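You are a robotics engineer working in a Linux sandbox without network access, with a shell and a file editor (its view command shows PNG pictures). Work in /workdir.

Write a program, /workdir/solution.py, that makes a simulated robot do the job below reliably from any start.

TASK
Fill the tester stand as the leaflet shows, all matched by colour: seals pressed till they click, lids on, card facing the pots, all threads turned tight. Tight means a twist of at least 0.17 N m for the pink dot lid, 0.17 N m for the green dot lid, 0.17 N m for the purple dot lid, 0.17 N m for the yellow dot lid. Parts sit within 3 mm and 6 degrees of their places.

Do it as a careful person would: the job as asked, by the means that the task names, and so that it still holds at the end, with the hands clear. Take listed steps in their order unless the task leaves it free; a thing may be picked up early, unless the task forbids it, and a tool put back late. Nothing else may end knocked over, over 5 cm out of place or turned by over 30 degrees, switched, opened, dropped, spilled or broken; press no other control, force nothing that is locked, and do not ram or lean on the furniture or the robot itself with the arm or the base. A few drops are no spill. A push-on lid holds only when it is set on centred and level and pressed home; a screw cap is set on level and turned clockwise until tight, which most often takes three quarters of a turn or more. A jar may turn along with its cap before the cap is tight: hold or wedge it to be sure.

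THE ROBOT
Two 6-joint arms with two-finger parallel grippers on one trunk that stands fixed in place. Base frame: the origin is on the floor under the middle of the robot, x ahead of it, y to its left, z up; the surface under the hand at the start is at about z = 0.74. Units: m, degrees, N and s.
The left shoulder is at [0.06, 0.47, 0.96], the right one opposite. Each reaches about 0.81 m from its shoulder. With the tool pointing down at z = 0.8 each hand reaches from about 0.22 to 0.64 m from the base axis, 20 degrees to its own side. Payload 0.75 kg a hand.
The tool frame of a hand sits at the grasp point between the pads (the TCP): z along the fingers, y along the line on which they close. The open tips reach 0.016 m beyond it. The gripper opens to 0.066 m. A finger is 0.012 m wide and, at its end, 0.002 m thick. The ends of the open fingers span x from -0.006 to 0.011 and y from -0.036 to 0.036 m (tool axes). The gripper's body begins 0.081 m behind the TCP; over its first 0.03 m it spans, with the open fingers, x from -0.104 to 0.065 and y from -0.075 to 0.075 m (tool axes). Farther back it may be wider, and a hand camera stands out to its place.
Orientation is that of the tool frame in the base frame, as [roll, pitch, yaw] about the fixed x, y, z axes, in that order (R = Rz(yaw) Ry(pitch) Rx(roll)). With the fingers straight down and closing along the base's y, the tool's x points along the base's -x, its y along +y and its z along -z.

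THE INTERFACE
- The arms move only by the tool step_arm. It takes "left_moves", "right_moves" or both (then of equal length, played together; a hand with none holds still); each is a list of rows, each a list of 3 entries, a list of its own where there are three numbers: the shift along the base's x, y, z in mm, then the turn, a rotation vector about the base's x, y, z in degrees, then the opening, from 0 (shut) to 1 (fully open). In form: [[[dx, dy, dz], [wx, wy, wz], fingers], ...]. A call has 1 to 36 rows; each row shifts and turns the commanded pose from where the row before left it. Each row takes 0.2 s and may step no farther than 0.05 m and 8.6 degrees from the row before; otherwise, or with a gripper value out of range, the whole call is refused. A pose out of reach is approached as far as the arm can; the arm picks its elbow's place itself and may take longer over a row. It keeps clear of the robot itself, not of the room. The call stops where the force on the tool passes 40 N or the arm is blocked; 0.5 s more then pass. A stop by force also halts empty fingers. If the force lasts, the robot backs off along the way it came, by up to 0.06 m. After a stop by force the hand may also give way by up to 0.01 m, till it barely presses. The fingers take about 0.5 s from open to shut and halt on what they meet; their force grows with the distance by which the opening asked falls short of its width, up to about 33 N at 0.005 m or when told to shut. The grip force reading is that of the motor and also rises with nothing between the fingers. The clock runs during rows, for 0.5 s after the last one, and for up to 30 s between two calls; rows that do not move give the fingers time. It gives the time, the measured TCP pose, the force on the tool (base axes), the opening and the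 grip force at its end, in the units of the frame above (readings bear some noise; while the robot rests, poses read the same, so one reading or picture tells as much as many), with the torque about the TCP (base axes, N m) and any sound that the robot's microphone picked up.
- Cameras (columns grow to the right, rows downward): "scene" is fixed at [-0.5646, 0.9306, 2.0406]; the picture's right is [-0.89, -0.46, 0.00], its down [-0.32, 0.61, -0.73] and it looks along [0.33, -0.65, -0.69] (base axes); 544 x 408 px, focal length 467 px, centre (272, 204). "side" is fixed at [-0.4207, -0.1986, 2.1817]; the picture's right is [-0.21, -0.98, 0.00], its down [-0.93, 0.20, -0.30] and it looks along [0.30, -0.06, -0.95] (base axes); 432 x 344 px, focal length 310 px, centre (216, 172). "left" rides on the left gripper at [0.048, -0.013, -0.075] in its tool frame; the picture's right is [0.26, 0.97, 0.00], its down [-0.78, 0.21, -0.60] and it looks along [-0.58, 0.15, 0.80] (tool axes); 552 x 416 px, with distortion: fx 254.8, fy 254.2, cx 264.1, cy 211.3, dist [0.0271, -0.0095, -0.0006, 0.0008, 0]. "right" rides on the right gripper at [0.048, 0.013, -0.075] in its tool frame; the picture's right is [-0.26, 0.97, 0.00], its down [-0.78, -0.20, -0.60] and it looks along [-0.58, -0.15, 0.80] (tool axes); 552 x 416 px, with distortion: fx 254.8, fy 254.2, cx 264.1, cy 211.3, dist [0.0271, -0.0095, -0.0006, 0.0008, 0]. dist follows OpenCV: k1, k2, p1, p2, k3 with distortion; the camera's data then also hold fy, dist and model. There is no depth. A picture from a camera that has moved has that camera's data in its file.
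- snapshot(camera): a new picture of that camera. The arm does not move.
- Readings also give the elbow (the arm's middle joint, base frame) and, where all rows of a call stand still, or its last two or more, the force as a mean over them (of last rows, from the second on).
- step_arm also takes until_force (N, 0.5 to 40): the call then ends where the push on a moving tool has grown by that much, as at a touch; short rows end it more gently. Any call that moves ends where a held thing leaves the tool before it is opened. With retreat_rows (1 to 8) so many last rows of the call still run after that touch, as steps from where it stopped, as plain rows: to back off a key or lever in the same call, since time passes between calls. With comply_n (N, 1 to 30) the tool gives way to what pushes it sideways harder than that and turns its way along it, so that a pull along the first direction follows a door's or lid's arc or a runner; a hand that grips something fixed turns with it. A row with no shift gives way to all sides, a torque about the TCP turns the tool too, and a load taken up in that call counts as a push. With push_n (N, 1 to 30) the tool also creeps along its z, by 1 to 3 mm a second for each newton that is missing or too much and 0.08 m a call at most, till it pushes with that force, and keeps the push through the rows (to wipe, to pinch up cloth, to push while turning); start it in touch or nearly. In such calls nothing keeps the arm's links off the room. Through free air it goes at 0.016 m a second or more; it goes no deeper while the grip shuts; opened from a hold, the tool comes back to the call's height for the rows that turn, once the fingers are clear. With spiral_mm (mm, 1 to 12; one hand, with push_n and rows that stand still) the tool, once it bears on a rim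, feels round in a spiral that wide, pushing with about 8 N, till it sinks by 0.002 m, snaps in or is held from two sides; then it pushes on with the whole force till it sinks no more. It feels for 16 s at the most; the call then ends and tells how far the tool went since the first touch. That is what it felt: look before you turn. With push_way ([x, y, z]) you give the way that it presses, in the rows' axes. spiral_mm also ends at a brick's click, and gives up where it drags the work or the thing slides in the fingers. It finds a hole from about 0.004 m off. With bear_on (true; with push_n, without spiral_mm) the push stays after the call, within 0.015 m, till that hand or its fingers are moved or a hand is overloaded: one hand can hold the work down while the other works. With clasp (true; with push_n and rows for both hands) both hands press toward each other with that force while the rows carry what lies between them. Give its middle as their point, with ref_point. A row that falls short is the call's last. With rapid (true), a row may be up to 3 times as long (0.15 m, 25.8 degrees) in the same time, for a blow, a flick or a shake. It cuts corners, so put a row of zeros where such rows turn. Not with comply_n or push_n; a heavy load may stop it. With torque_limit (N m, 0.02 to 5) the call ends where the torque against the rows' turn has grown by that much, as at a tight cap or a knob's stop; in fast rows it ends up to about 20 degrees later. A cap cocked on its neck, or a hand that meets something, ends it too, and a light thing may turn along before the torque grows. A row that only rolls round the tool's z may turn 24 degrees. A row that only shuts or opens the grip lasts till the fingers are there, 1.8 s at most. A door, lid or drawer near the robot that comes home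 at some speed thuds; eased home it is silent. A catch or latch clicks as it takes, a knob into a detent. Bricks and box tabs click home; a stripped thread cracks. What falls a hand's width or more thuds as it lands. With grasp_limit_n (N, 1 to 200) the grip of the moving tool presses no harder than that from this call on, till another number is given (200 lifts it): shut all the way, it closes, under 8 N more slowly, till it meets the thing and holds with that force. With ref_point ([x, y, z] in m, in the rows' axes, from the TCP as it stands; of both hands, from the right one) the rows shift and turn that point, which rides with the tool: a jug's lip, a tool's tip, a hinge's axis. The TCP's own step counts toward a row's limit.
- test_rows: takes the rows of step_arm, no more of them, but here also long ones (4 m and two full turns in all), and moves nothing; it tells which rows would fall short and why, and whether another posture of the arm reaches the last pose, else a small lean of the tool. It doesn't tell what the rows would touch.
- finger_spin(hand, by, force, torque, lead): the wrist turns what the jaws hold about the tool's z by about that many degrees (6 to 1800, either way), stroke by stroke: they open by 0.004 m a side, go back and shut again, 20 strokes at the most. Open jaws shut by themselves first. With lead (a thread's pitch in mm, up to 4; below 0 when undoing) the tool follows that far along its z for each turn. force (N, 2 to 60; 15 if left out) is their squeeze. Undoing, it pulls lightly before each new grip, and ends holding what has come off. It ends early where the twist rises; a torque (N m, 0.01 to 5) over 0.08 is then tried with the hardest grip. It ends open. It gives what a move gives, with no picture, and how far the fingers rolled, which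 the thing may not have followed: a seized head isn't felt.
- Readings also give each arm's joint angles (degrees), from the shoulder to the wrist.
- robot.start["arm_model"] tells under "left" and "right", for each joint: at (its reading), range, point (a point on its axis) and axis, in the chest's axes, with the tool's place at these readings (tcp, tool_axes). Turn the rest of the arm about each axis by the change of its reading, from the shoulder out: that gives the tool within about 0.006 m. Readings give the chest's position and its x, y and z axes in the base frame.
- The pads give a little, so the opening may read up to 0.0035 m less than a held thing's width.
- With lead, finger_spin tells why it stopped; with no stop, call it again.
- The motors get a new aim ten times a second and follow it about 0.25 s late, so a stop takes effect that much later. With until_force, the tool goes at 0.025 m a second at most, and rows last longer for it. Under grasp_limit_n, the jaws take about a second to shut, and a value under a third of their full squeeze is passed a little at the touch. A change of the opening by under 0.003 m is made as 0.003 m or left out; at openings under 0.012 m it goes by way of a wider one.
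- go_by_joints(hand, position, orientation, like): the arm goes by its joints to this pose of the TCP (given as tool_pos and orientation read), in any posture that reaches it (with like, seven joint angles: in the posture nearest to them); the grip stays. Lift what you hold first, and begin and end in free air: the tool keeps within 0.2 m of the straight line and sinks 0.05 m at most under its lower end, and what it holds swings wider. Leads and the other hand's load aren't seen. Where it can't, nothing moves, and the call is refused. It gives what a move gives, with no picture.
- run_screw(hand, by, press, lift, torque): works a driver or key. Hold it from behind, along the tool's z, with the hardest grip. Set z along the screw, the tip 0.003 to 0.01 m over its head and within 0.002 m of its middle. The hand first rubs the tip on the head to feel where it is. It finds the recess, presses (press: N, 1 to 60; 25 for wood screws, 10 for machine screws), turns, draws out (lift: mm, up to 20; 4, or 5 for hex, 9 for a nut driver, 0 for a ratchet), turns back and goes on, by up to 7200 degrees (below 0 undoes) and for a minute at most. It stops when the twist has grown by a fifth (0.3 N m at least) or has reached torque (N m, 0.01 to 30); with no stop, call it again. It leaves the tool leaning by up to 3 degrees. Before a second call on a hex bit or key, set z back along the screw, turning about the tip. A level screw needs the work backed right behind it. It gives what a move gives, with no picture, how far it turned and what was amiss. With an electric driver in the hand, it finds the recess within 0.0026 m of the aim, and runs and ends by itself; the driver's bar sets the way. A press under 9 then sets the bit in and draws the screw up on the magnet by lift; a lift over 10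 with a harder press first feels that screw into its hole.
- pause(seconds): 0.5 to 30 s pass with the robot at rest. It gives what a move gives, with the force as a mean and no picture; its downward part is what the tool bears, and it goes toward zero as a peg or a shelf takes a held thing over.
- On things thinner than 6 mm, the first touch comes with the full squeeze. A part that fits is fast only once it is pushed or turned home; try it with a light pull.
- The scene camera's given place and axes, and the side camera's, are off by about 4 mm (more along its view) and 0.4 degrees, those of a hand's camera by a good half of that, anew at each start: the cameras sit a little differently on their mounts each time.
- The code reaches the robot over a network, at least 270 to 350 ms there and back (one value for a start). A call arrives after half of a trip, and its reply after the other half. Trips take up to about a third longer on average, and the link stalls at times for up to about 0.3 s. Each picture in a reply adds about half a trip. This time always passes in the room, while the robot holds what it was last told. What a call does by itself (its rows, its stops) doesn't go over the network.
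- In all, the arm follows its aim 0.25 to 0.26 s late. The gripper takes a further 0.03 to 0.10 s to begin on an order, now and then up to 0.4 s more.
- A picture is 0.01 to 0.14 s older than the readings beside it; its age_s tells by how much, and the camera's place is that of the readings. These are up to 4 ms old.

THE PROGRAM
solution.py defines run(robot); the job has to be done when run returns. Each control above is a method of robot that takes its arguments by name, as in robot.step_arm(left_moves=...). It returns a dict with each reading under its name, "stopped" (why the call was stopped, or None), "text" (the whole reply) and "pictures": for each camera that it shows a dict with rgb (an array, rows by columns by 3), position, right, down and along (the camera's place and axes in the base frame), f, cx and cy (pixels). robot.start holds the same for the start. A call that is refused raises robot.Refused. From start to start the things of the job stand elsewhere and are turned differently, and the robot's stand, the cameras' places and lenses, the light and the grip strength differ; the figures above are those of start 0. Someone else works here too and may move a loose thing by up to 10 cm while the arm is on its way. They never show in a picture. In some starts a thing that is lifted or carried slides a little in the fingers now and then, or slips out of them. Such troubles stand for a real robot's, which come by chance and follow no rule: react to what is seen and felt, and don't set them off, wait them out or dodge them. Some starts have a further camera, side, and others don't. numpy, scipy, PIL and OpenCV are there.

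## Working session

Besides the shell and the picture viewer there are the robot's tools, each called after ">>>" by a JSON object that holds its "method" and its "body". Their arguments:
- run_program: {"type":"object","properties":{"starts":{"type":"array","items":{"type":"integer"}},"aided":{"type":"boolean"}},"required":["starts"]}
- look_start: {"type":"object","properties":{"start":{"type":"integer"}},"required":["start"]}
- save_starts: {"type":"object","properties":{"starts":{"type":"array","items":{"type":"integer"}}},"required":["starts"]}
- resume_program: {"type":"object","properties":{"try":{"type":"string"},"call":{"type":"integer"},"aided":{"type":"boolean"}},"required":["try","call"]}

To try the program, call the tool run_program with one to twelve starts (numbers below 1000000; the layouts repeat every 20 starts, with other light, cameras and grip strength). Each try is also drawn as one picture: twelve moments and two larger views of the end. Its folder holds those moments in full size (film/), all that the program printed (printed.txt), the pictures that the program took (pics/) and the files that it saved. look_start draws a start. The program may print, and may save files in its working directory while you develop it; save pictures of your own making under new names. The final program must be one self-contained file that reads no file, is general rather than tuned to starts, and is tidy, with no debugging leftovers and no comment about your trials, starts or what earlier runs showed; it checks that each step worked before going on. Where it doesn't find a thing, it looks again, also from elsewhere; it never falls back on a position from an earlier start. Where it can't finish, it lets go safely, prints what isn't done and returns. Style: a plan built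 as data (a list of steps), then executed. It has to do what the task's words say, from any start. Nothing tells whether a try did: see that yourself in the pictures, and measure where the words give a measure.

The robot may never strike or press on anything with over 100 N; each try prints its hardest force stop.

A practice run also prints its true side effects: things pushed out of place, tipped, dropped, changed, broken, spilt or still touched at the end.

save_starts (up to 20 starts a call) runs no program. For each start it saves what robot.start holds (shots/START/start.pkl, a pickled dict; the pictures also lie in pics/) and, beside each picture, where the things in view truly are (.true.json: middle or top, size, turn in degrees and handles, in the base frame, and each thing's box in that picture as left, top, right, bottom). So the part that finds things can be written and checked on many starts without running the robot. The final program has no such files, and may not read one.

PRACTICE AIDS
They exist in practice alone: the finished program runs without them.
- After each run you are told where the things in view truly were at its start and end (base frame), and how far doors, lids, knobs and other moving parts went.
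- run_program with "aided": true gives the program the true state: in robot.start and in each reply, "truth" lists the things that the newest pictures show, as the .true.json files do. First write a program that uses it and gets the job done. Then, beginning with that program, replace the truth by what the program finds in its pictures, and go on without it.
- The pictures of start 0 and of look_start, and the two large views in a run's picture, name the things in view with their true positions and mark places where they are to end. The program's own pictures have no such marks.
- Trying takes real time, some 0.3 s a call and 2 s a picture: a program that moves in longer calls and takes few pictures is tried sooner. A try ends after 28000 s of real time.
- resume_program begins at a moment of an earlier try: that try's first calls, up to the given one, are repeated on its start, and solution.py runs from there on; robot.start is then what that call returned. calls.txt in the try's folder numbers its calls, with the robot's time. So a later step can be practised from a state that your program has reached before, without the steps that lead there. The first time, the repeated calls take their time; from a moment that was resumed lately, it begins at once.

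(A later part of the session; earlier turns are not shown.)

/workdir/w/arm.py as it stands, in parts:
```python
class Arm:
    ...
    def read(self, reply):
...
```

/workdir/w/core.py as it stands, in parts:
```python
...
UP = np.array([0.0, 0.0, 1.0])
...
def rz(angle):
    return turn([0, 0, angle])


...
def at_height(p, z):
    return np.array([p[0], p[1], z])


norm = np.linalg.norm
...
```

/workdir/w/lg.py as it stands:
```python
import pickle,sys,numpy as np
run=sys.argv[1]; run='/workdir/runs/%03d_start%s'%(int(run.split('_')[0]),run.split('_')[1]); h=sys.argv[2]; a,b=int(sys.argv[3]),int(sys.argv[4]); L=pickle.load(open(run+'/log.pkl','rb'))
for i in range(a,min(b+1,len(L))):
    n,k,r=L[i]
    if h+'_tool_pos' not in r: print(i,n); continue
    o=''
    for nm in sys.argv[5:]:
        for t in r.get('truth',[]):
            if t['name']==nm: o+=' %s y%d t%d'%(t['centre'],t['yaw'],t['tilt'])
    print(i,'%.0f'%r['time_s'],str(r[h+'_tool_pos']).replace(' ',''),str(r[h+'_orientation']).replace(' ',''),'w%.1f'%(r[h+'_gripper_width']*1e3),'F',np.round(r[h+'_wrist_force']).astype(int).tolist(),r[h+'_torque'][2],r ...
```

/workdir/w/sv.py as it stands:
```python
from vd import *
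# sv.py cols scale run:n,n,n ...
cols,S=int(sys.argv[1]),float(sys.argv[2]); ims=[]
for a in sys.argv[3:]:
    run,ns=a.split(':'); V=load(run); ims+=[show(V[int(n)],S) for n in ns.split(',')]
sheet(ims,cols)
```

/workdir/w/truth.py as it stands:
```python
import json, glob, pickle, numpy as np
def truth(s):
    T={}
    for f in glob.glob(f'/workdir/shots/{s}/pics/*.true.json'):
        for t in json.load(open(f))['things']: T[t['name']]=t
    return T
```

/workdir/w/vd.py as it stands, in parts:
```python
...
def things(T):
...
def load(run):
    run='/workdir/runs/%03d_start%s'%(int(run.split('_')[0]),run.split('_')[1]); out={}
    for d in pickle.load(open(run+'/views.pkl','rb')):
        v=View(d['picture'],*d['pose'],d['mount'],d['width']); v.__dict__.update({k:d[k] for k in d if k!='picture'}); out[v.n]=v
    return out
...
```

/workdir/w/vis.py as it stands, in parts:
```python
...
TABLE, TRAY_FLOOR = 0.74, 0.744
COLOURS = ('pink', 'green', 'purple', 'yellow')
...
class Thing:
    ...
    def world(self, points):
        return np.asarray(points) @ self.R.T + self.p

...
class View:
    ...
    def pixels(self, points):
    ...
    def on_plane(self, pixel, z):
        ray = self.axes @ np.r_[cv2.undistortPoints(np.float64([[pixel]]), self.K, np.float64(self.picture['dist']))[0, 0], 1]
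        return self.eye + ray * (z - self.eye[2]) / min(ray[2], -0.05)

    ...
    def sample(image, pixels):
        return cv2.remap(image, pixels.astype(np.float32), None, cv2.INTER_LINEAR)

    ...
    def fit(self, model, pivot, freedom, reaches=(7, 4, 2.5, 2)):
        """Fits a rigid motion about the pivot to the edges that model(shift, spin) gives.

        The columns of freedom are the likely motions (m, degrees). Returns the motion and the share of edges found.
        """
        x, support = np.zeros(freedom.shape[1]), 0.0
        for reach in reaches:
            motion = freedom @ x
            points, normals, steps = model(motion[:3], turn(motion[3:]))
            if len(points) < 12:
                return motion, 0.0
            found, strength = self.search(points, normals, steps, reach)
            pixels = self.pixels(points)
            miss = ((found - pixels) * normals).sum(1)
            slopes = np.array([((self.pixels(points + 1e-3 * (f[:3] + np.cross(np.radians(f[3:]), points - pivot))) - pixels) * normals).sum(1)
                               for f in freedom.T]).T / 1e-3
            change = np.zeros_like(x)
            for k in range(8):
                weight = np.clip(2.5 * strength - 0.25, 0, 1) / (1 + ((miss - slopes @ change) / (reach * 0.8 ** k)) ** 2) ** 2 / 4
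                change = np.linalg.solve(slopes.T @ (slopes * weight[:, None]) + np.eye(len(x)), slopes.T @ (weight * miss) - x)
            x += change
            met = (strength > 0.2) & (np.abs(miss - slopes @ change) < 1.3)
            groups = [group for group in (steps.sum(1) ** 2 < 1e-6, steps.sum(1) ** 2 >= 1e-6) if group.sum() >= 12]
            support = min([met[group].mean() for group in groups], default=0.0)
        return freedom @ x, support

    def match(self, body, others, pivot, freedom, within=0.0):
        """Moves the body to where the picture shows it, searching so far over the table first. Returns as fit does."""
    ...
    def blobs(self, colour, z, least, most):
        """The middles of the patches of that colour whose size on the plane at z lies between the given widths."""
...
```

View /workdir/w/a.png

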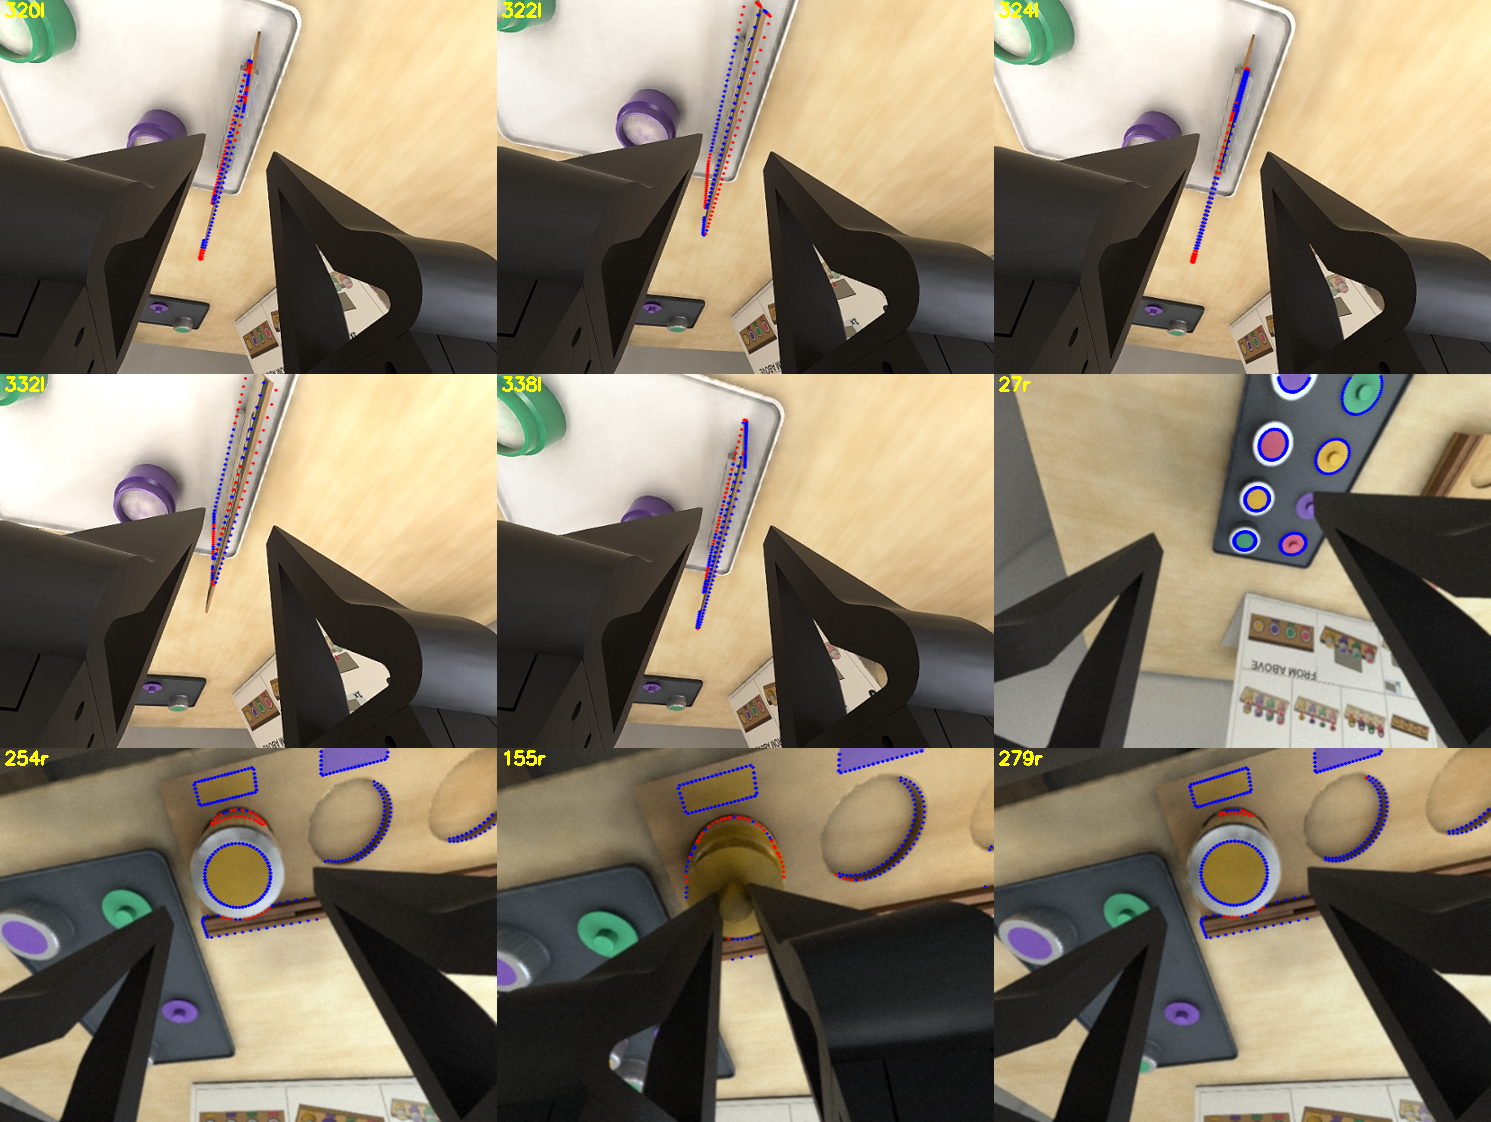

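```bash
cd /workdir/runs; grep -v "settle$\|see_held\|let_go\|choose_grasp\|find_roll " 018_start17/trace.txt | cut -c1-130 | sed -n '1,200p'
```

```text
[0 0s] ===== 0 survey
[0 0s] find stand left
[4 7s]   l see stand [1.0] d tilt3.7 err[-9.4,-5.3,-2.1] yaw3.5
[6 10s]   l see stand [0.98] d[8.1,-6.4,-0.5] tilt0.3 err[7.7,2.2,-0.5] yaw3.0
[8 12s]   l see stand [1.0] d[-9.8,1.8,1.3] tilt0.6 err[-0.8,4.0,1.3] yaw3.0
[8 12s] left lean[4.2 0.9 0.1] roll3.3 rise-3.3 [[-1.3,0.0,-0.9],[-1.2,0.0,-0.9],[-1.3,0.0,-0.8]]
[10 16s] find pink pot
[12 18s]   l see pink pot [1.0] d tilt0.0 err[1.7,3.0,-0.3]
[12 18s]   l see green pot [0.81] d tilt0.0 err[0.8,0.8,-0.0]
[12 18s]   l see purple pot [0.91] d tilt0.0 err[2.5,2.8,-0.0]
[12 18s]   l see yellow pot [0.97] d tilt0.0 err[1.5,0.8,-0.5]
[12 18s]   l see card [0.77] d tilt0.7 err[-0.6,3.8,-0.5] yaw0.7
[12 18s] find stand right
[15 24s]   r see stand [1.0] d[0.7,6.9,5.8] tilt2.0 err[-0.5,5.6,5.8] yaw-2.0
[17 26s]   r see stand [1.0] d[-2.1,0.5,-0.3] tilt0.2 err[-1.7,-1.5,-0.3] yaw-1.9
[19 28s]   r see stand [0.96] d[5.0,0.5,0.1] tilt0.2 err[3.9,-1.4,0.1] yaw-2.0
[19 28s] right lean[-1.8  1.  -0. ] roll-1.5 rise-2.6 [[-2.0,0.0,0.8],[-2.0,0.0,0.7],[-1.9,0.0,0.6]]
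[21 32s] find pink seal
[23 34s]   r see pink seal [0.37, 1.0] d tilt0.0 err[2.2,0.0,0.2]
[23 34s]   r see green seal [0.46] NO
[23 34s]   r see purple seal [0.34, 1.0] d tilt0.0 err[1.7,0.2,0.3]
[23 34s]   r see yellow seal [1.0] d tilt0.0 err[0.4,-0.8,0.8]
[23 34s]   r see pink lid [1.0] d tilt0.0 err[1.5,0.9,0.3]
[23 34s]   r see green lid [1.0] d tilt0.0 err[2.4,0.2,0.6]
[23 34s]   r see purple lid [1.0] d tilt0.0 err[1.8,1.5,-1.0]
[23 34s]   r see yellow lid [0.8] d tilt0.0 err[-74.1,80.5,0.7]
[23 34s] find green seal
[25 37s]   r see green seal [0.0] NO
[27 39s]   r see green seal [1.0] d tilt0.0 err[-1.0,2.2,0.1]
[27 39s] ===== 1 bring_stand
[27 39s] choose_berth
[27 39s] berth [0.388 0.044 0.74 ]
[27 39s] drag_stand
[28 42s] approach left stand
[31 47s]   l see stand [0.97] d[0.8,1.3,-3.1] tilt0.8 err[0.3,1.4,-3.1] yaw0.6
[31 47s]   q [-37.  53.  53.   9.  57. -45.] left lean[3.4 0.7 0.1] roll3.3 rise-1.1
[34 52s]   settled off [0.8,-0.7,2.9]
[40 66s] find stand left
[43 70s]   l see stand [0.3, 1.0] d[11.3,-76.7,1.0] tilt0.3 err[1.3,-4.1,1.0] yaw0.7
[43 70s] stand [0.3938 0.0444 0.74  ] -89 true (array([0.392, 0.047, 0.74 ]), -90.0, 0)
[43 70s] ===== 2 set_on pot pink
[43 70s]   grasp left [  0. -14.  -4.]
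[43 70s] approach left pink pot
[46 76s]   l see pink pot [0.77] d[-0.9,-2.5,-1.0] tilt0.0 err[0.8,0.4,-1.3]
[46 76s]   q [-12.  37.  80.  -5.  62.   1.] left lean[3.7 0.8 0.1] roll3.3 rise-1.4
[49 81s]   settled off [1.1,-0.3,-0.6]
[52 84s]   l see pink pot [0.65] d[-0.4,0.1,-0.1] tilt0.4 err[0.0,0.6,-1.5]
[52 84s]   held [5.1,-0.0,33.3] w 0.0477
[56 89s]   l see stand [0.95] d[0.9,-0.9,0.9] tilt0.2 err[2.8,-3.5,0.9] yaw1.6
[56 89s]   l see pink pot [0.96] d[0.8,-0.0,-1.8] tilt0.4 err[-1.7,-4.1,0.1]
[56 89s]   held [4.3,0.0,35.1] w 0.0474
[59 93s]   l see stand [0.96] d[0.8,0.5,-0.7] tilt0.6 err[3.3,-3.0,-0.7] yaw1.9
[59 93s]   l see pink pot [0.9] d[-0.1,0.0,0.1] tilt0.9 err[-1.8,-3.9,0.2]
[59 93s]   held [4.3,0.0,35.0] w 0.0474
[63 99s]   z 0.7859
[65 101s]   l see stand [0.92] d[-0.9,-0.0,-0.5] tilt0.4 err[1.9,-3.4,-0.5] yaw1.7
[65 101s]   l see pink pot [0.79] d[0.3,-0.4,-0.3] tilt0.7 err[-1.8,-4.2,-0.0]
[65 101s] ===== 3 set_on pot yellow
[65 101s]   grasp left [ 15. -27. -28.]
[65 101s] approach left yellow pot
[69 107s]   l see yellow pot [0.92] d[0.2,0.5,0.3] tilt0.0 err[1.7,1.3,-0.2]
[69 107s]   q [-25.  20. 114.  -7.  31.   3.] left lean[3.3 0.7 0.1] roll3.3 rise-1.9
[72 112s]   settled off [0.7,-0.7,0.2]
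[75 115s]   l see yellow pot [0.94] d[0.3,0.0,-0.2] tilt0.7 err[1.5,1.0,-1.0]
[75 115s]   held [9.7,0.2,33.4] w 0.0474
[79 120s]   l see stand [0.8] d[-7.7,-0.1,1.2] tilt0.2 err[-5.2,-3.6,1.2] yaw0.6
[79 120s]   l see yellow pot [0.87] d[0.1,-0.1,-0.4] tilt0.1 err[-3.2,-2.9,0.2]
[79 120s]   held [9.7,0.2,33.8] w 0.0474
[82 124s]   l see stand [0.82] d[0.8,1.3,-0.7] tilt0.7 err[-4.7,-2.5,-0.7] yaw0.6
[82 124s]   l see yellow pot [0.91] d[0.5,-0.3,-0.0] tilt1.0 err[-1.9,-1.9,0.0]
[82 124s]   held [9.1,0.2,34.0] w 0.0474
[84 126s]   l see stand [0.92] d[0.6,-1.3,-1.1] tilt0.3 err[-3.9,-3.1,-1.1] yaw0.4
[84 126s]   l see yellow pot [0.87] d[0.4,0.0,-0.2] tilt1.9 err[-1.2,-2.7,-1.8]
[84 126s]   held [8.8,0.4,34.3] w 0.0474
[88 133s]   z 0.7879
[90 134s]   l see stand [0.76] d[-0.7,1.3,1.3] tilt0.8 err[-4.6,-1.5,1.3] yaw0.8
[90 134s]   l see yellow pot [0.77] d[0.2,-1.0,-0.3] tilt1.2 err[-2.7,-2.9,0.0]
[90 134s] ===== 4 set_on seal pink
[90 134s]   grasp right [33. 26. 63.]
[92 141s] approach right pink seal
[95 146s]   r see pink seal [0.97] d[-1.4,-3.0,0.6] tilt0.0 err[0.8,-3.0,0.8]
[95 146s]   q [26. 45. 77.  4. 25. -2.] right lean[-1.8  1.  -0. ] roll-1.5 rise-2.6
[98 150s]   settled off [0.8,0.1,3.5]
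[101 153s]   r see pink seal [0.71] d[1.2,0.5,0.7] tilt1.0 err[0.8,-2.2,0.4]
[101 153s]   held [15.1,-0.1,24.7] w 0.013
[105 159s]   r see stand [0.87] d[4.9,5.3,3.1] tilt0.9 err[-0.1,2.5,3.1] yaw-0.5
[105 159s]   r see pink seal [0.65] d[0.2,0.1,-0.3] tilt1.2 err[-0.9,1.8,-0.8]
[105 159s]   held [15.1,-0.2,25.0] w 0.013
[108 162s]   r see stand [0.77] d[-1.7,-2.1,-2.4] tilt0.5 err[-3.0,-0.4,-2.4] yaw-0.7
[108 162s]   r see pink seal [0.74] d[0.2,0.2,-0.1] tilt0.7 err[-1.8,1.7,-1.0]
[108 162s]   held [14.9,-0.3,25.2] w 0.013
[110 165s]   r see stand [0.8] d[0.5,0.2,-0.2] tilt0.1 err[-1.9,0.3,-0.2] yaw-0.5
[110 165s]   r see pink seal [0.69] d[0.2,0.2,-0.1] tilt1.3 err[-1.6,1.1,-0.7]
[110 165s]   held [14.8,-0.4,25.4] w 0.013
[112 167s]   r see stand [0.79] d[-0.1,-0.1,0.1] tilt0.1 err[-2.1,0.1,0.1] yaw-0.7
[112 167s]   r see pink seal [0.77] d[0.1,0.1,-0.2] tilt0.8 err[-0.7,1.6,-0.8]
[112 167s]   held [14.7,-0.4,25.7] w 0.013
[116 173s]   z 0.8209
[118 175s]   r see stand [0.85] d[1.2,0.2,-1.1] tilt0.1 err[-1.0,0.4,-1.1] yaw0.0
[118 175s]   r see pink seal [1.0] d[0.0,-0.3,0.2] tilt0.5 err[-2.1,-0.0,0.5]
[118 175s] ===== 5 press_seal pink
[120 181s] approach left stand
[123 185s]   l see stand [0.91] d[2.7,-4.1,-0.5] tilt0.2 err[2.0,-3.8,-0.5] yaw1.5
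[123 185s]   q [-42.  27.  93.  -4.  59. -44.] left lean[3.3 0.7 0.1] roll3.3 rise-2.2
[126 190s]   settled off [-0.2,-0.3,-0.6]
[128 192s]   >> heard: snap
[130 195s] ===== 6 set_on seal yellow
[130 195s]   grasp right [ 0. 34.  1.]
[132 200s] approach right yellow seal
[135 204s]   r see yellow seal [0.0, 0.0, 0.5] NO
[135 204s] find yellow seal
[138 208s]   r see yellow seal [0.0, 0.62, 0.0, 0.32] d[-140.3,121.5,-0.8] tilt0.0 err[-140.0,120.8,0.1]
[138 208s] TROUBLE the yellow seal is not where it was
[140 211s]   z 1.0041
[140 211s]   grasp right [0. 4. 1.]
[140 211s] approach right yellow seal
[143 216s]   r see yellow seal [0.29, 0.3, 0.0, 0.0] NO
[143 216s] find yellow seal
[146 221s]   r see yellow seal [0.69, 0.4, 0.0, 0.88] d[135.0,-119.1,0.1] tilt0.0 err[-5.0,1.6,0.1]
[146 221s] TROUBLE the yellow seal is not where it was
[148 224s]   z 1.0036
[148 224s] pip[0,0,0] t0 yep[1,-1,0] t0 pis[0,0,36] t0 cac[-262,171,-16] t3
```

```bash
cd /workdir/runs; grep -v "settle$\|see_held\|let_go\|choose_grasp\|find_roll " 018_start1/trace.txt | cut -c1-130 | awk '/===== 1 /{p=1} /===== 2 /{p=0} /===== 8 /{p=1} /===== 11 /{p=0} /===== 14/{p=1} p||/twists|TROUBLE|grasp /'
```

```text
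[23 38s] ===== 1 bring_stand
[23 38s] choose_berth
[23 38s] berth [0.288 0.004 0.74 ]
[23 38s] drag_stand
[24 42s] approach left stand
[27 47s]   l see stand [0.84] d[-3.1,0.8,2.0] tilt0.7 err[-0.2,-2.4,2.0] yaw-2.8
[27 47s]   q [-47.  53.  55.  17.  55. -34.] left lean[-3.8  0.1  0. ] roll-3.7 rise0.4
[30 52s]   settled off [-0.1,-0.9,0.9]
[37 75s] find stand left
[40 81s]   l see stand [0.0, 0.95] d[3.7,-2.3,-3.7] tilt0.8 err[-0.6,0.5,-3.7] yaw-2.0
[40 81s] stand [ 0.2875 -0.0047  0.74  ] -89 true (array([ 0.286, -0.002,  0.74 ]), -87.0, 0)
[40 81s]   grasp left [  0. -15.   1.]
[62 114s]   grasp left [ 12. -32. -50.]
[85 147s]   grasp right [15. 30. 39.]
[121 208s]   grasp right [ 0. 37. -1.]
[156 259s] ===== 8 set_on lid pink
[156 259s]   grasp right [12. 27. 49.]
[156 259s] approach right pink lid
[160 265s]   r see pink lid [1.0] d[-0.6,-0.8,0.8] tilt0.0 err[0.6,-3.6,1.3]
[160 265s]   q [ 28.  17. 120.  -3.  33.   2.] right lean[ 1.4 -2.5 -0. ] roll0.8 rise1.1
[163 270s]   settled off [1.0,-0.6,-0.3]
[166 273s]   r see pink lid [0.98] d[-0.2,-0.1,0.2] tilt0.2 err[-0.6,-2.8,0.3]
[166 273s]   held [7.0,0.0,22.3] w 0.0494
[170 280s]   r see stand [0.76] d[3.0,-0.2,-2.9] tilt0.4 err[5.2,-7.3,-2.9] yaw-0.4
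[170 280s]   r see pink lid [1.0] d[-0.3,-0.2,0.1] tilt1.0 err[5.1,-7.3,0.2]
[170 280s]   held [7.3,0.1,22.1] w 0.0494
[173 284s]   r see stand [0.74] d[0.1,0.2,-0.0] tilt0.3 err[4.8,-7.7,-0.0] yaw-0.4
[173 284s]   r see pink lid [1.0] d[-0.2,-0.2,0.2] tilt1.2 err[4.6,-7.4,1.2]
[173 284s]   held [7.5,0.2,21.9] w 0.0494
[175 286s]   r see stand [0.72] d[0.3,0.0,-0.3] tilt0.1 err[4.8,-7.8,-0.3] yaw-0.4
[175 286s]   r see pink lid [0.99] d[-0.1,-0.0,-0.1] tilt1.8 err[5.3,-8.2,1.1]
[175 286s]   held [7.6,0.2,21.9] w 0.0494
[179 293s]   z 0.8117
[181 295s]   r see stand [0.79] d[-1.5,0.7,1.4] tilt0.8 err[3.2,-7.2,1.4] yaw-0.8
[181 295s]   r see pink lid [0.0, 0.0, 0.0] NO
[181 295s] find pink lid
[185 304s]   l see pink lid [1.0] d[-2.8,6.2,-1.5] tilt0.0 err[2.2,0.2,-1.2]
[185 304s] TROUBLE the pink lid does not sit right
[187 307s]   z 1.0044
[187 307s]   grasp left [  0. -59.   1.]
[187 307s] approach left pink lid
[190 311s]   l see pink lid [1.0] d[0.1,1.0,2.5] tilt0.0 err[2.4,1.2,1.3]
[190 311s]   q [-61.  23. 100.   5.  57.  -0.] left lean[-3.8 -0.3  0. ] roll-3.7 rise3.2
[193 316s]   settled off [-0.8,1.3,-2.2]
[196 319s]   l see pink lid [1.0] d[-0.3,0.7,0.5] tilt0.4 err[1.8,1.3,1.3]
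[196 319s]   held [3.7,0.1,20.2] w 0.0491
[198 322s]   l see stand [0.76] d[-9.0,5.8,0.4] tilt0.3 err[-5.3,0.2,0.4] yaw-3.6
[198 322s]   l see pink lid [0.96] d[-0.1,-0.0,-0.2] tilt0.3 err[1.5,0.8,0.5]
[198 322s]   held [3.8,0.0,20.4] w 0.0491
[201 326s]   l see stand [0.8] d[-0.7,-0.2,0.8] tilt0.3 err[-5.5,-0.3,0.8] yaw-3.6
[201 326s]   l see pink lid [0.97] d[-0.1,-0.0,0.0] tilt0.5 err[1.9,0.1,0.8]
[201 326s]   held [3.9,0.0,20.4] w 0.0491
[205 333s]   z 0.8087
[207 335s]   l see stand [0.82] d[0.7,-0.0,0.3] tilt1.0 err[-4.4,-0.2,0.3] yaw-3.5
[207 335s]   l see pink lid [0.0, 0.0, 0.08] NO
[207 335s] find pink lid
[210 340s]   l see pink lid [0.98] d[0.1,-0.6,-1.1] tilt0.0 err[2.1,0.9,-0.8]
[210 340s] ===== 9 screw_lid pink
[210 340s] approach left stand
[213 345s]   l see stand [0.8] d[0.3,-0.3,0.7] tilt0.1 err[-5.2,1.2,0.7] yaw-3.5
[213 345s]   q [-61.  23. 102.   4.  56. -59.] left lean[-3.3  0.4  0. ] roll-3.7 rise2.8
[217 353s]   settled off [0.1,-0.0,-0.8]
[222 363s]   z 0.8063
[229 379s]   z 0.8039
[231 384s] ===== 10 tighten_lid pink
[231 384s] tighten_lid pink
[231 384s] approach left stand
[233 386s]   l see stand [0.84] d[-0.2,0.4,-0.7] tilt0.1 err[-5.3,1.7,-0.7] yaw-3.5
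[233 386s]   q [-60.  22. 100.   4.  58. -58.] left lean[-3.4  0.4  0. ] roll-3.7 rise3.4
[236 391s]   settled off [-0.1,0.9,-0.4]
[245 405s]   twists [0.35 0.39 0.42]
[245 405s]   grasp right [ 0. 24. -1.]
[309 515s]   twists [0.28 0.34 0.31]
[309 515s] ===== 14 insert_card
[313 524s] approach left card
[316 526s]   l see card [0.74, 0.42, 0.46, 0.5, 0.03, 0.26, 0.06, 0.48] d[2.6,-2.5,-0.4] tilt2.2 err[-1.8,-6.6,-1.9] yaw-3.1
[316 526s]   q [-11.  27.  86.  -3.  67.  86.] left lean[-3.4  0.4  0. ] roll-3.7 rise3.4
[319 532s]   settled off [-1.2,1.1,-0.3]
[322 536s] TROUBLE the card slipped out
[324 540s]   z 0.8681
[328 545s] approach left card
[331 548s]   l see card [0.42, 0.3, 0.48, 0.3, 0.07, 0.11, 0.06, 0.45] NO
[331 548s] find card
[333 554s]   l see card [0.73, 0.76] d[-6.6,2.4,-25.7] tilt0.6 err[-5.2,-0.9,0.2] yaw-2.5
[333 554s] TROUBLE the card is not where it was
[335 557s]   z 1.0060
[335 557s] pip[0,0,0] t0 yep[1,1,0] t0 pis[0,0,36] t0 yes[1,1,36] t0 pil[0,0,32] t0 yel[1,1,32] t0 cac[-311,193,-16] t6
```

```bash
cd /workdir/w; python sv.py 3 0.9 18_17:23,135,138,146,112 18_1:181,207,316,331 && python lg.py 18_1 left 316 324 'header card'; ls ../runs/018_start1/pics | tail -5
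```

```text
316 snapshot
317 530 [0.5074,0.3633,0.8488] [177.1,3.9,83.2] w29.6 F [1, 0, 3] 0.01    [0.511, 0.325, 0.794] y-90 t3
318 531 [0.5085,0.3629,0.8365] [176.6,3.7,82.8] w29.6 F [1, 0, 2] 0.1    [0.511, 0.325, 0.794] y-90 t3
319 532 [0.5071,0.3641,0.8358] [177.0,3.5,82.8] w29.6 F [-3, 1, 1] -0.05    [0.511, 0.325, 0.794] y-90 t3
320 534 [0.5081,0.3638,0.8357] [176.7,3.5,82.8] w0.9 F [1, 0, 3] 0.02    [0.511, 0.325, 0.794] y-90 t3
321 536 [0.5084,0.3641,0.8635] [176.6,3.5,82.6] w0.9 F [0, 0, -4] -0.09    [0.511, 0.325, 0.822] y-91 t3
322 snapshot
323 538 [0.5082,0.3652,0.864] [176.7,3.3,82.7] w0.9 F [-3, 1, -3] -0.07    [0.51, 0.326, 0.822] y-91 t3
324 540 [0.5084,0.365,0.8647] [176.7,3.4,82.8] w39.9 F [-2, 1, -2] -0.06    [0.508, 0.322, 0.794] y-90 t6
366_left.png
375_left.json
375_left.png
378_left.json
378_left.png
```

View /workdir/w/a.png

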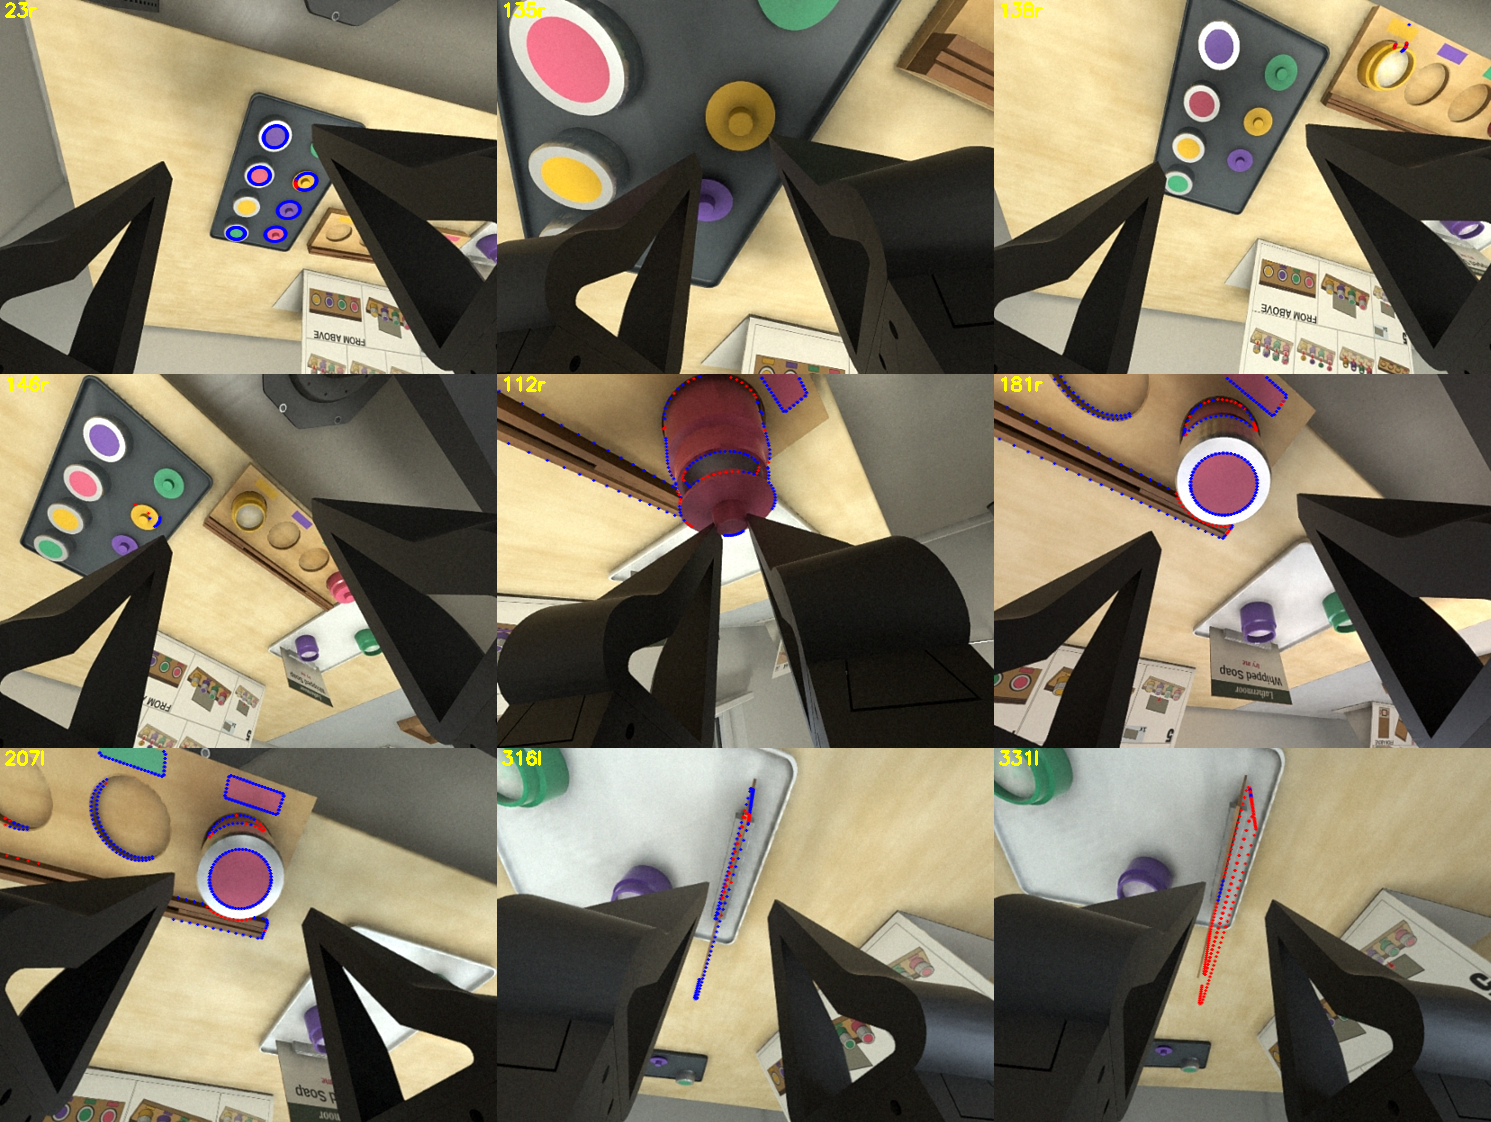

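```bash
cd /workdir/w; python - <<'E'
import re
v=open('vis.py').read()
v=v.replace("""            groups = [group for group in (steps.sum(1) ** 2 < 1e-6, steps.sum(1) ** 2 >= 1e-6) if group.sum() >= 12]
            support = min([met[group].mean() for group in groups], default=0.0)
""","""            by_hue = steps.sum(1) ** 2 < 1e-6
            support = min(met[group].sum() / max(group.sum(), 45) for group in (by_hue, ~by_hue) if group.mean() > 0.25)
""")
open('vis.py','w').write(v)
E
cat > t1.py <<'E'
from vd import *
# rival test on survey pictures
PATCH = {'pot': (0.025, 0.03, 0.1), 'seal': (0.006, 0.028, 0.06), 'lid': (0.024, 0.022, 0.048)}
LOOSE=np.diag([0.005, 0.005, 0.003, 0, 0, 0])
for run,ns in (('18_10',(12,14,16,27,104,174)),('18_17',(12,23,25,27,135,138,146)),('18_1',(12,))):
    V=load(run)
    for n in ns:
        if n not in V: continue
        v=V[n]; T=things(v.truth); o=[]
        for c in COLOURS:
            for b in v.blobs(c,TRAY_FLOOR+.015,.022,.1):
                near=min([t for t in T.values() if t.colour==c],key=lambda t:norm((t.p-b)[:2])); s=[]
                for k in PATCH:
                    t=Thing(k,c); t.p=at_height(v.on_plane(v.pixels(b),TRAY_FLOOR+PATCH[k][0]),TRAY_FLOOR)
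                    s.append(round(float(v.match([t],[],t.p,LOOSE,.02)[1]),2))
                o.append('%s:%s%s'%(c[:2],near.kind if norm((near.p-b)[:2])<.025 else '-',s))
        print(run,n,' '.join(o).replace(', ',' ').replace('0.','.'))
E
python t1.py
```

```text
18_10 12 pi:pot[.82 .31 .28] pi:-[.2 .64 .47] pi:-[.22 .35 .49] gr:pot[.85 .57 .37] pu:pot[.86 .14 .25] ye:pot[.54 .35 .23] ye:-[.16 .24 .32]
18_10 14 pi:pot[.8 .33 .28] pi:-[.21 .65 .47] pi:-[.08 .34 .44] gr:pot[.98 .52 .38] pu:pot[.86 .35 .25] ye:pot[.52 .35 .22] ye:-[.16 .26 .4]
18_10 16 pi:pot[.91 .45 .33] pi:-[.14 .29 .5] pi:-[.16 .43 .66] pi:-[.27 .65 .54] gr:pot[.48 .34 .23] gr:-[.14 .27 .28] pu:pot[.81 .12 .36] pu:-[.27 .34 .27] ye:pot[.84 .33 .25]
18_10 27 pi:lid[.09 .35 1.0] pi:seal[.14 1.0 .37] gr:seal[.12 1.0 .29] gr:lid[.14 .38 1.0] pu:lid[.35 .58 1.0] pu:seal[.08 .76 .62] ye:seal[.16 1.0 .37] ye:lid[.08 .31 1.0]
18_10 104 pi:seal[.12 .92 .73] pi:-[.2 .45 .32] gr:lid[.11 .52 1.0] pu:seal[.01 .33 .67] pu:-[.39 .54 .4]
18_10 174 pi:lid[.1 .84 1.0] gr:-[.12 .51 1.0] gr:-[.44 .52 .53] pu:lid[.02 .31 .67] pu:-[.33 .49 .5] ye:lid[.06 .6 1.0]
18_17 12 pi:pot[1.0 .45 .52] pi:-[.16 .29 .4] pi:-[.14 .35 .53] gr:pot[.81 .26 .37] gr:-[.1 .27 .65] pu:pot[.91 .44 .47] ye:pot[.97 .59 .32]
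18_17 23 pi:lid[.19 .37 1.0] pi:seal[.14 1.0 .42] gr:lid[.11 .46 1.0] pu:lid[.09 .34 1.0] pu:seal[.19 1.0 .43] ye:seal[.27 1.0 .8] ye:lid[.12 .36 1.0]
18_17 25 pi:lid[.18 .36 1.0] pi:seal[.16 1.0 .43] gr:lid[.1 .51 1.0] pu:lid[.06 .35 1.0] pu:seal[.18 1.0 .45] ye:seal[.26 1.0 .87] ye:lid[.12 .42 1.0]
18_17 27 pi:lid[.3 .56 1.0] pi:seal[.12 .98 .42] pi:-[.12 .47 .55] gr:seal[.14 1.0 .43] pu:lid[.12 .36 1.0] pu:seal[.16 1.0 .47] pu:pot[.42 .38 .67] ye:seal[.19 1.0 1.0] ye:-[.21 .48 .55]
18_17 135 pi:lid[.14 .3 1.0] gr:seal[.1 .51 .8] pu:seal[.11 .71 .69] ye:seal[.17 .85 .96] ye:lid[.16 .5 1.0]
18_17 138 pi:lid[.06 .32 1.0] gr:seal[.13 1.0 .4] gr:lid[.27 .53 1.0] pu:lid[.03 .36 1.0] pu:-[.11 .24 .18] pu:seal[.08 1.0 .42] ye:-[.18 .27 .25] ye:pot[.9 .43 .36] ye:seal[.19 1.0 .5] ye:lid[.08 .32 1.0]
18_17 146 pi:lid[.14 .3 1.0] pi:pot[.68 .24 .67] gr:seal[.18 1.0 .46] gr:lid[.09 .36 1.0] gr:pot[.47 .16 .49] pu:lid[.08 .3 1.0] pu:-[.24 .36 .48] pu:seal[.28 .78 .64] pu:pot[1.0 .41 .4] pu:-[.3 .58 .63] ye:-[.19 .26 .38] ye:pot[.8 .32 .36] ye:seal[.2 1.0 .7] ye:lid[.12 .35 1.0] ye:-[.79 .04 .13]
18_1 12 pi:pot[.94 .46 .38] pi:-[.15 .63 .48] gr:pot[.77 .37 .25] pu:pot[.84 .19 .33] ye:pot[.92 .39 .3] ye:-[.12 .29 .32]
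```

```bash
cd /workdir/w; sed -i 's/^LOOSE=.*/LOOSE=np.diag([0.005, 0.005, 0.001, 0, 0, 0])/' t1.py; python t1.py | sed 's/[a-z]*:-\[[^]]*\] *//g'
```

```text
18_10 12 pi:pot[.82 .32 .28] gr:pot[.85 .59 .37] pu:pot[.87 .14 .25] ye:pot[.55 .35 .23] 
18_10 14 pi:pot[.83 .33 .28] gr:pot[.97 .54 .38] pu:pot[.86 .33 .25] ye:pot[.54 .35 .22] 
18_10 16 pi:pot[.9 .39 .33] gr:pot[.47 .34 .25] pu:pot[.81 .12 .36] ye:pot[.83 .33 .23]
18_10 27 pi:lid[.09 .35 1.0] pi:seal[.14 1.0 .38] gr:seal[.12 1.0 .31] gr:lid[.14 .35 1.0] pu:lid[.35 .58 1.0] pu:seal[.07 .76 .62] ye:seal[.16 1.0 .35] ye:lid[.08 .3 1.0]
18_10 104 pi:seal[.11 .75 .41] gr:lid[.11 .52 1.0] pu:seal[.01 .33 .62] 
18_10 174 pi:lid[.1 .41 1.0] pu:lid[.02 .31 .67] ye:lid[.07 .58 1.0]
18_17 12 pi:pot[1.0 .45 .52] gr:pot[.81 .26 .37] pu:pot[.91 .45 .45] ye:pot[.96 .59 .33]
18_17 23 pi:lid[.19 .37 1.0] pi:seal[.12 1.0 .42] gr:lid[.11 .45 1.0] pu:lid[.1 .34 1.0] pu:seal[.19 1.0 .42] ye:seal[.27 .97 .81] ye:lid[.11 .41 .99]
18_17 25 pi:lid[.18 .38 1.0] pi:seal[.14 1.0 .43] gr:lid[.1 .54 1.0] pu:lid[.06 .35 1.0] pu:seal[.19 1.0 .45] ye:seal[.28 1.0 .87] ye:lid[.11 .39 1.0]
18_17 27 pi:lid[.3 .58 1.0] pi:seal[.11 1.0 .52] gr:seal[.14 1.0 .52] pu:lid[.12 .35 1.0] pu:seal[.16 1.0 .48] pu:pot[.42 .38 .62] ye:seal[.23 1.0 .98] 
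18_17 135 pi:lid[.16 .3 1.0] gr:seal[.1 .53 .8] pu:seal[.1 .71 .69] ye:seal[.15 .63 .63] ye:lid[.16 .48 1.0]
18_17 138 pi:lid[.05 .32 1.0] gr:seal[.13 1.0 .33] gr:lid[.28 .53 1.0] pu:lid[.03 .35 1.0] pu:seal[.06 1.0 .43] ye:pot[.91 .44 .36] ye:seal[.2 1.0 .51] ye:lid[.08 .34 1.0]
18_17 146 pi:lid[.13 .35 1.0] pi:pot[.66 .24 .63] gr:seal[.16 .99 .42] gr:lid[.1 .38 1.0] gr:pot[.47 .13 .44] pu:lid[.08 .3 1.0] pu:seal[.27 .78 .56] pu:pot[1.0 .41 .37] ye:pot[.79 .28 .36] ye:seal[.21 1.0 .66] ye:lid[.12 .33 1.0] 
18_1 12 pi:pot[.95 .46 .38] gr:pot[.78 .37 .27] pu:pot[.84 .16 .37] ye:pot[.93 .39 .28] 
```

```bash
cd /workdir/w; cat > t2.py <<'E'
from vd import *
import collections
LOOSE=np.diag([0.005, 0.005, 0.003, 0, 0, 0]); R=collections.defaultdict(list)
circ=np.array([rz(a)[:,0] for a in range(0,360,15)])
for run in ('18_10','18_17','18_1','17_17','17_1'):
    V=load(run)
    for n,v in V.items():
        if v.hand!='right': continue
        T=things(v.truth)
        for c in COLOURS:
            for b in v.blobs(c,TRAY_FLOOR+.015,.022,.06):
                near=min([t for t in T.values() if t.colour==c],key=lambda t:norm((t.p-b)[:2]))
                if norm((near.p-b)[:2])>.025 or near.p[2]>.748: continue
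                t=Thing('lid',c); t.p=at_height(v.on_plane(v.pixels(b),TRAY_FLOOR+.024),TRAY_FLOOR)
                s=v.match([t],[],t.p,LOOSE,.02)[1]
                if s<.5: continue
                px=v.pixels(t.world(circ[None]*np.array([.0205,.012])[:,None,None]+UP*.024))
                L=v.sample(v.log.mean(2),px); ok=(v.sample(v.clear,px)>.99).all(0)
                R[near.kind,c].append(round(float(np.median((L[0]-L[1])[ok])),2))
for k in sorted(R): print(k,len(R[k]),np.percentile(R[k],[0,10,50,90,100]))
E
python t2.py
```

```text
('lid', 'green') 29 [0.14 0.26 0.45 0.76 0.86]
('lid', 'pink') 21 [0.1  0.22 0.29 0.57 0.73]
('lid', 'purple') 30 [nan nan nan nan nan]
('lid', 'yellow') 22 [0.03  0.181 0.225 0.467 0.59 ]
('pot', 'green') 2 [0.25  0.267 0.335 0.403 0.42 ]
('pot', 'purple') 7 [0.05 0.05 0.16 0.36 0.54]
('pot', 'yellow') 2 [0.54  0.541 0.545 0.549 0.55 ]
('seal', 'green') 22 [-0.6   -0.55  -0.515 -0.25  -0.22 ]
('seal', 'pink') 8 [-0.67  -0.607 -0.475 -0.301 -0.28 ]
('seal', 'purple') 23 [-0.66  -0.476 -0.39  -0.342 -0.2  ]
('seal', 'yellow') 14 [-0.56  -0.541 -0.29  -0.243 -0.24 ]
numpy/_core/fromnumeric.py:3860: RuntimeWarning: Mean of empty slice.
  return _methods._mean(a, axis=axis, dtype=dtype,
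numpy/_core/_methods.py:144: RuntimeWarning: invalid value encountered in divide
  ret = ret.dtype.type(ret / rcount)
```

```bash
cd /workdir/w; python sv.py 2 1.3 18_1:322,333 18_10:16 18_17:12 && echo ok
```

```text
ok
```

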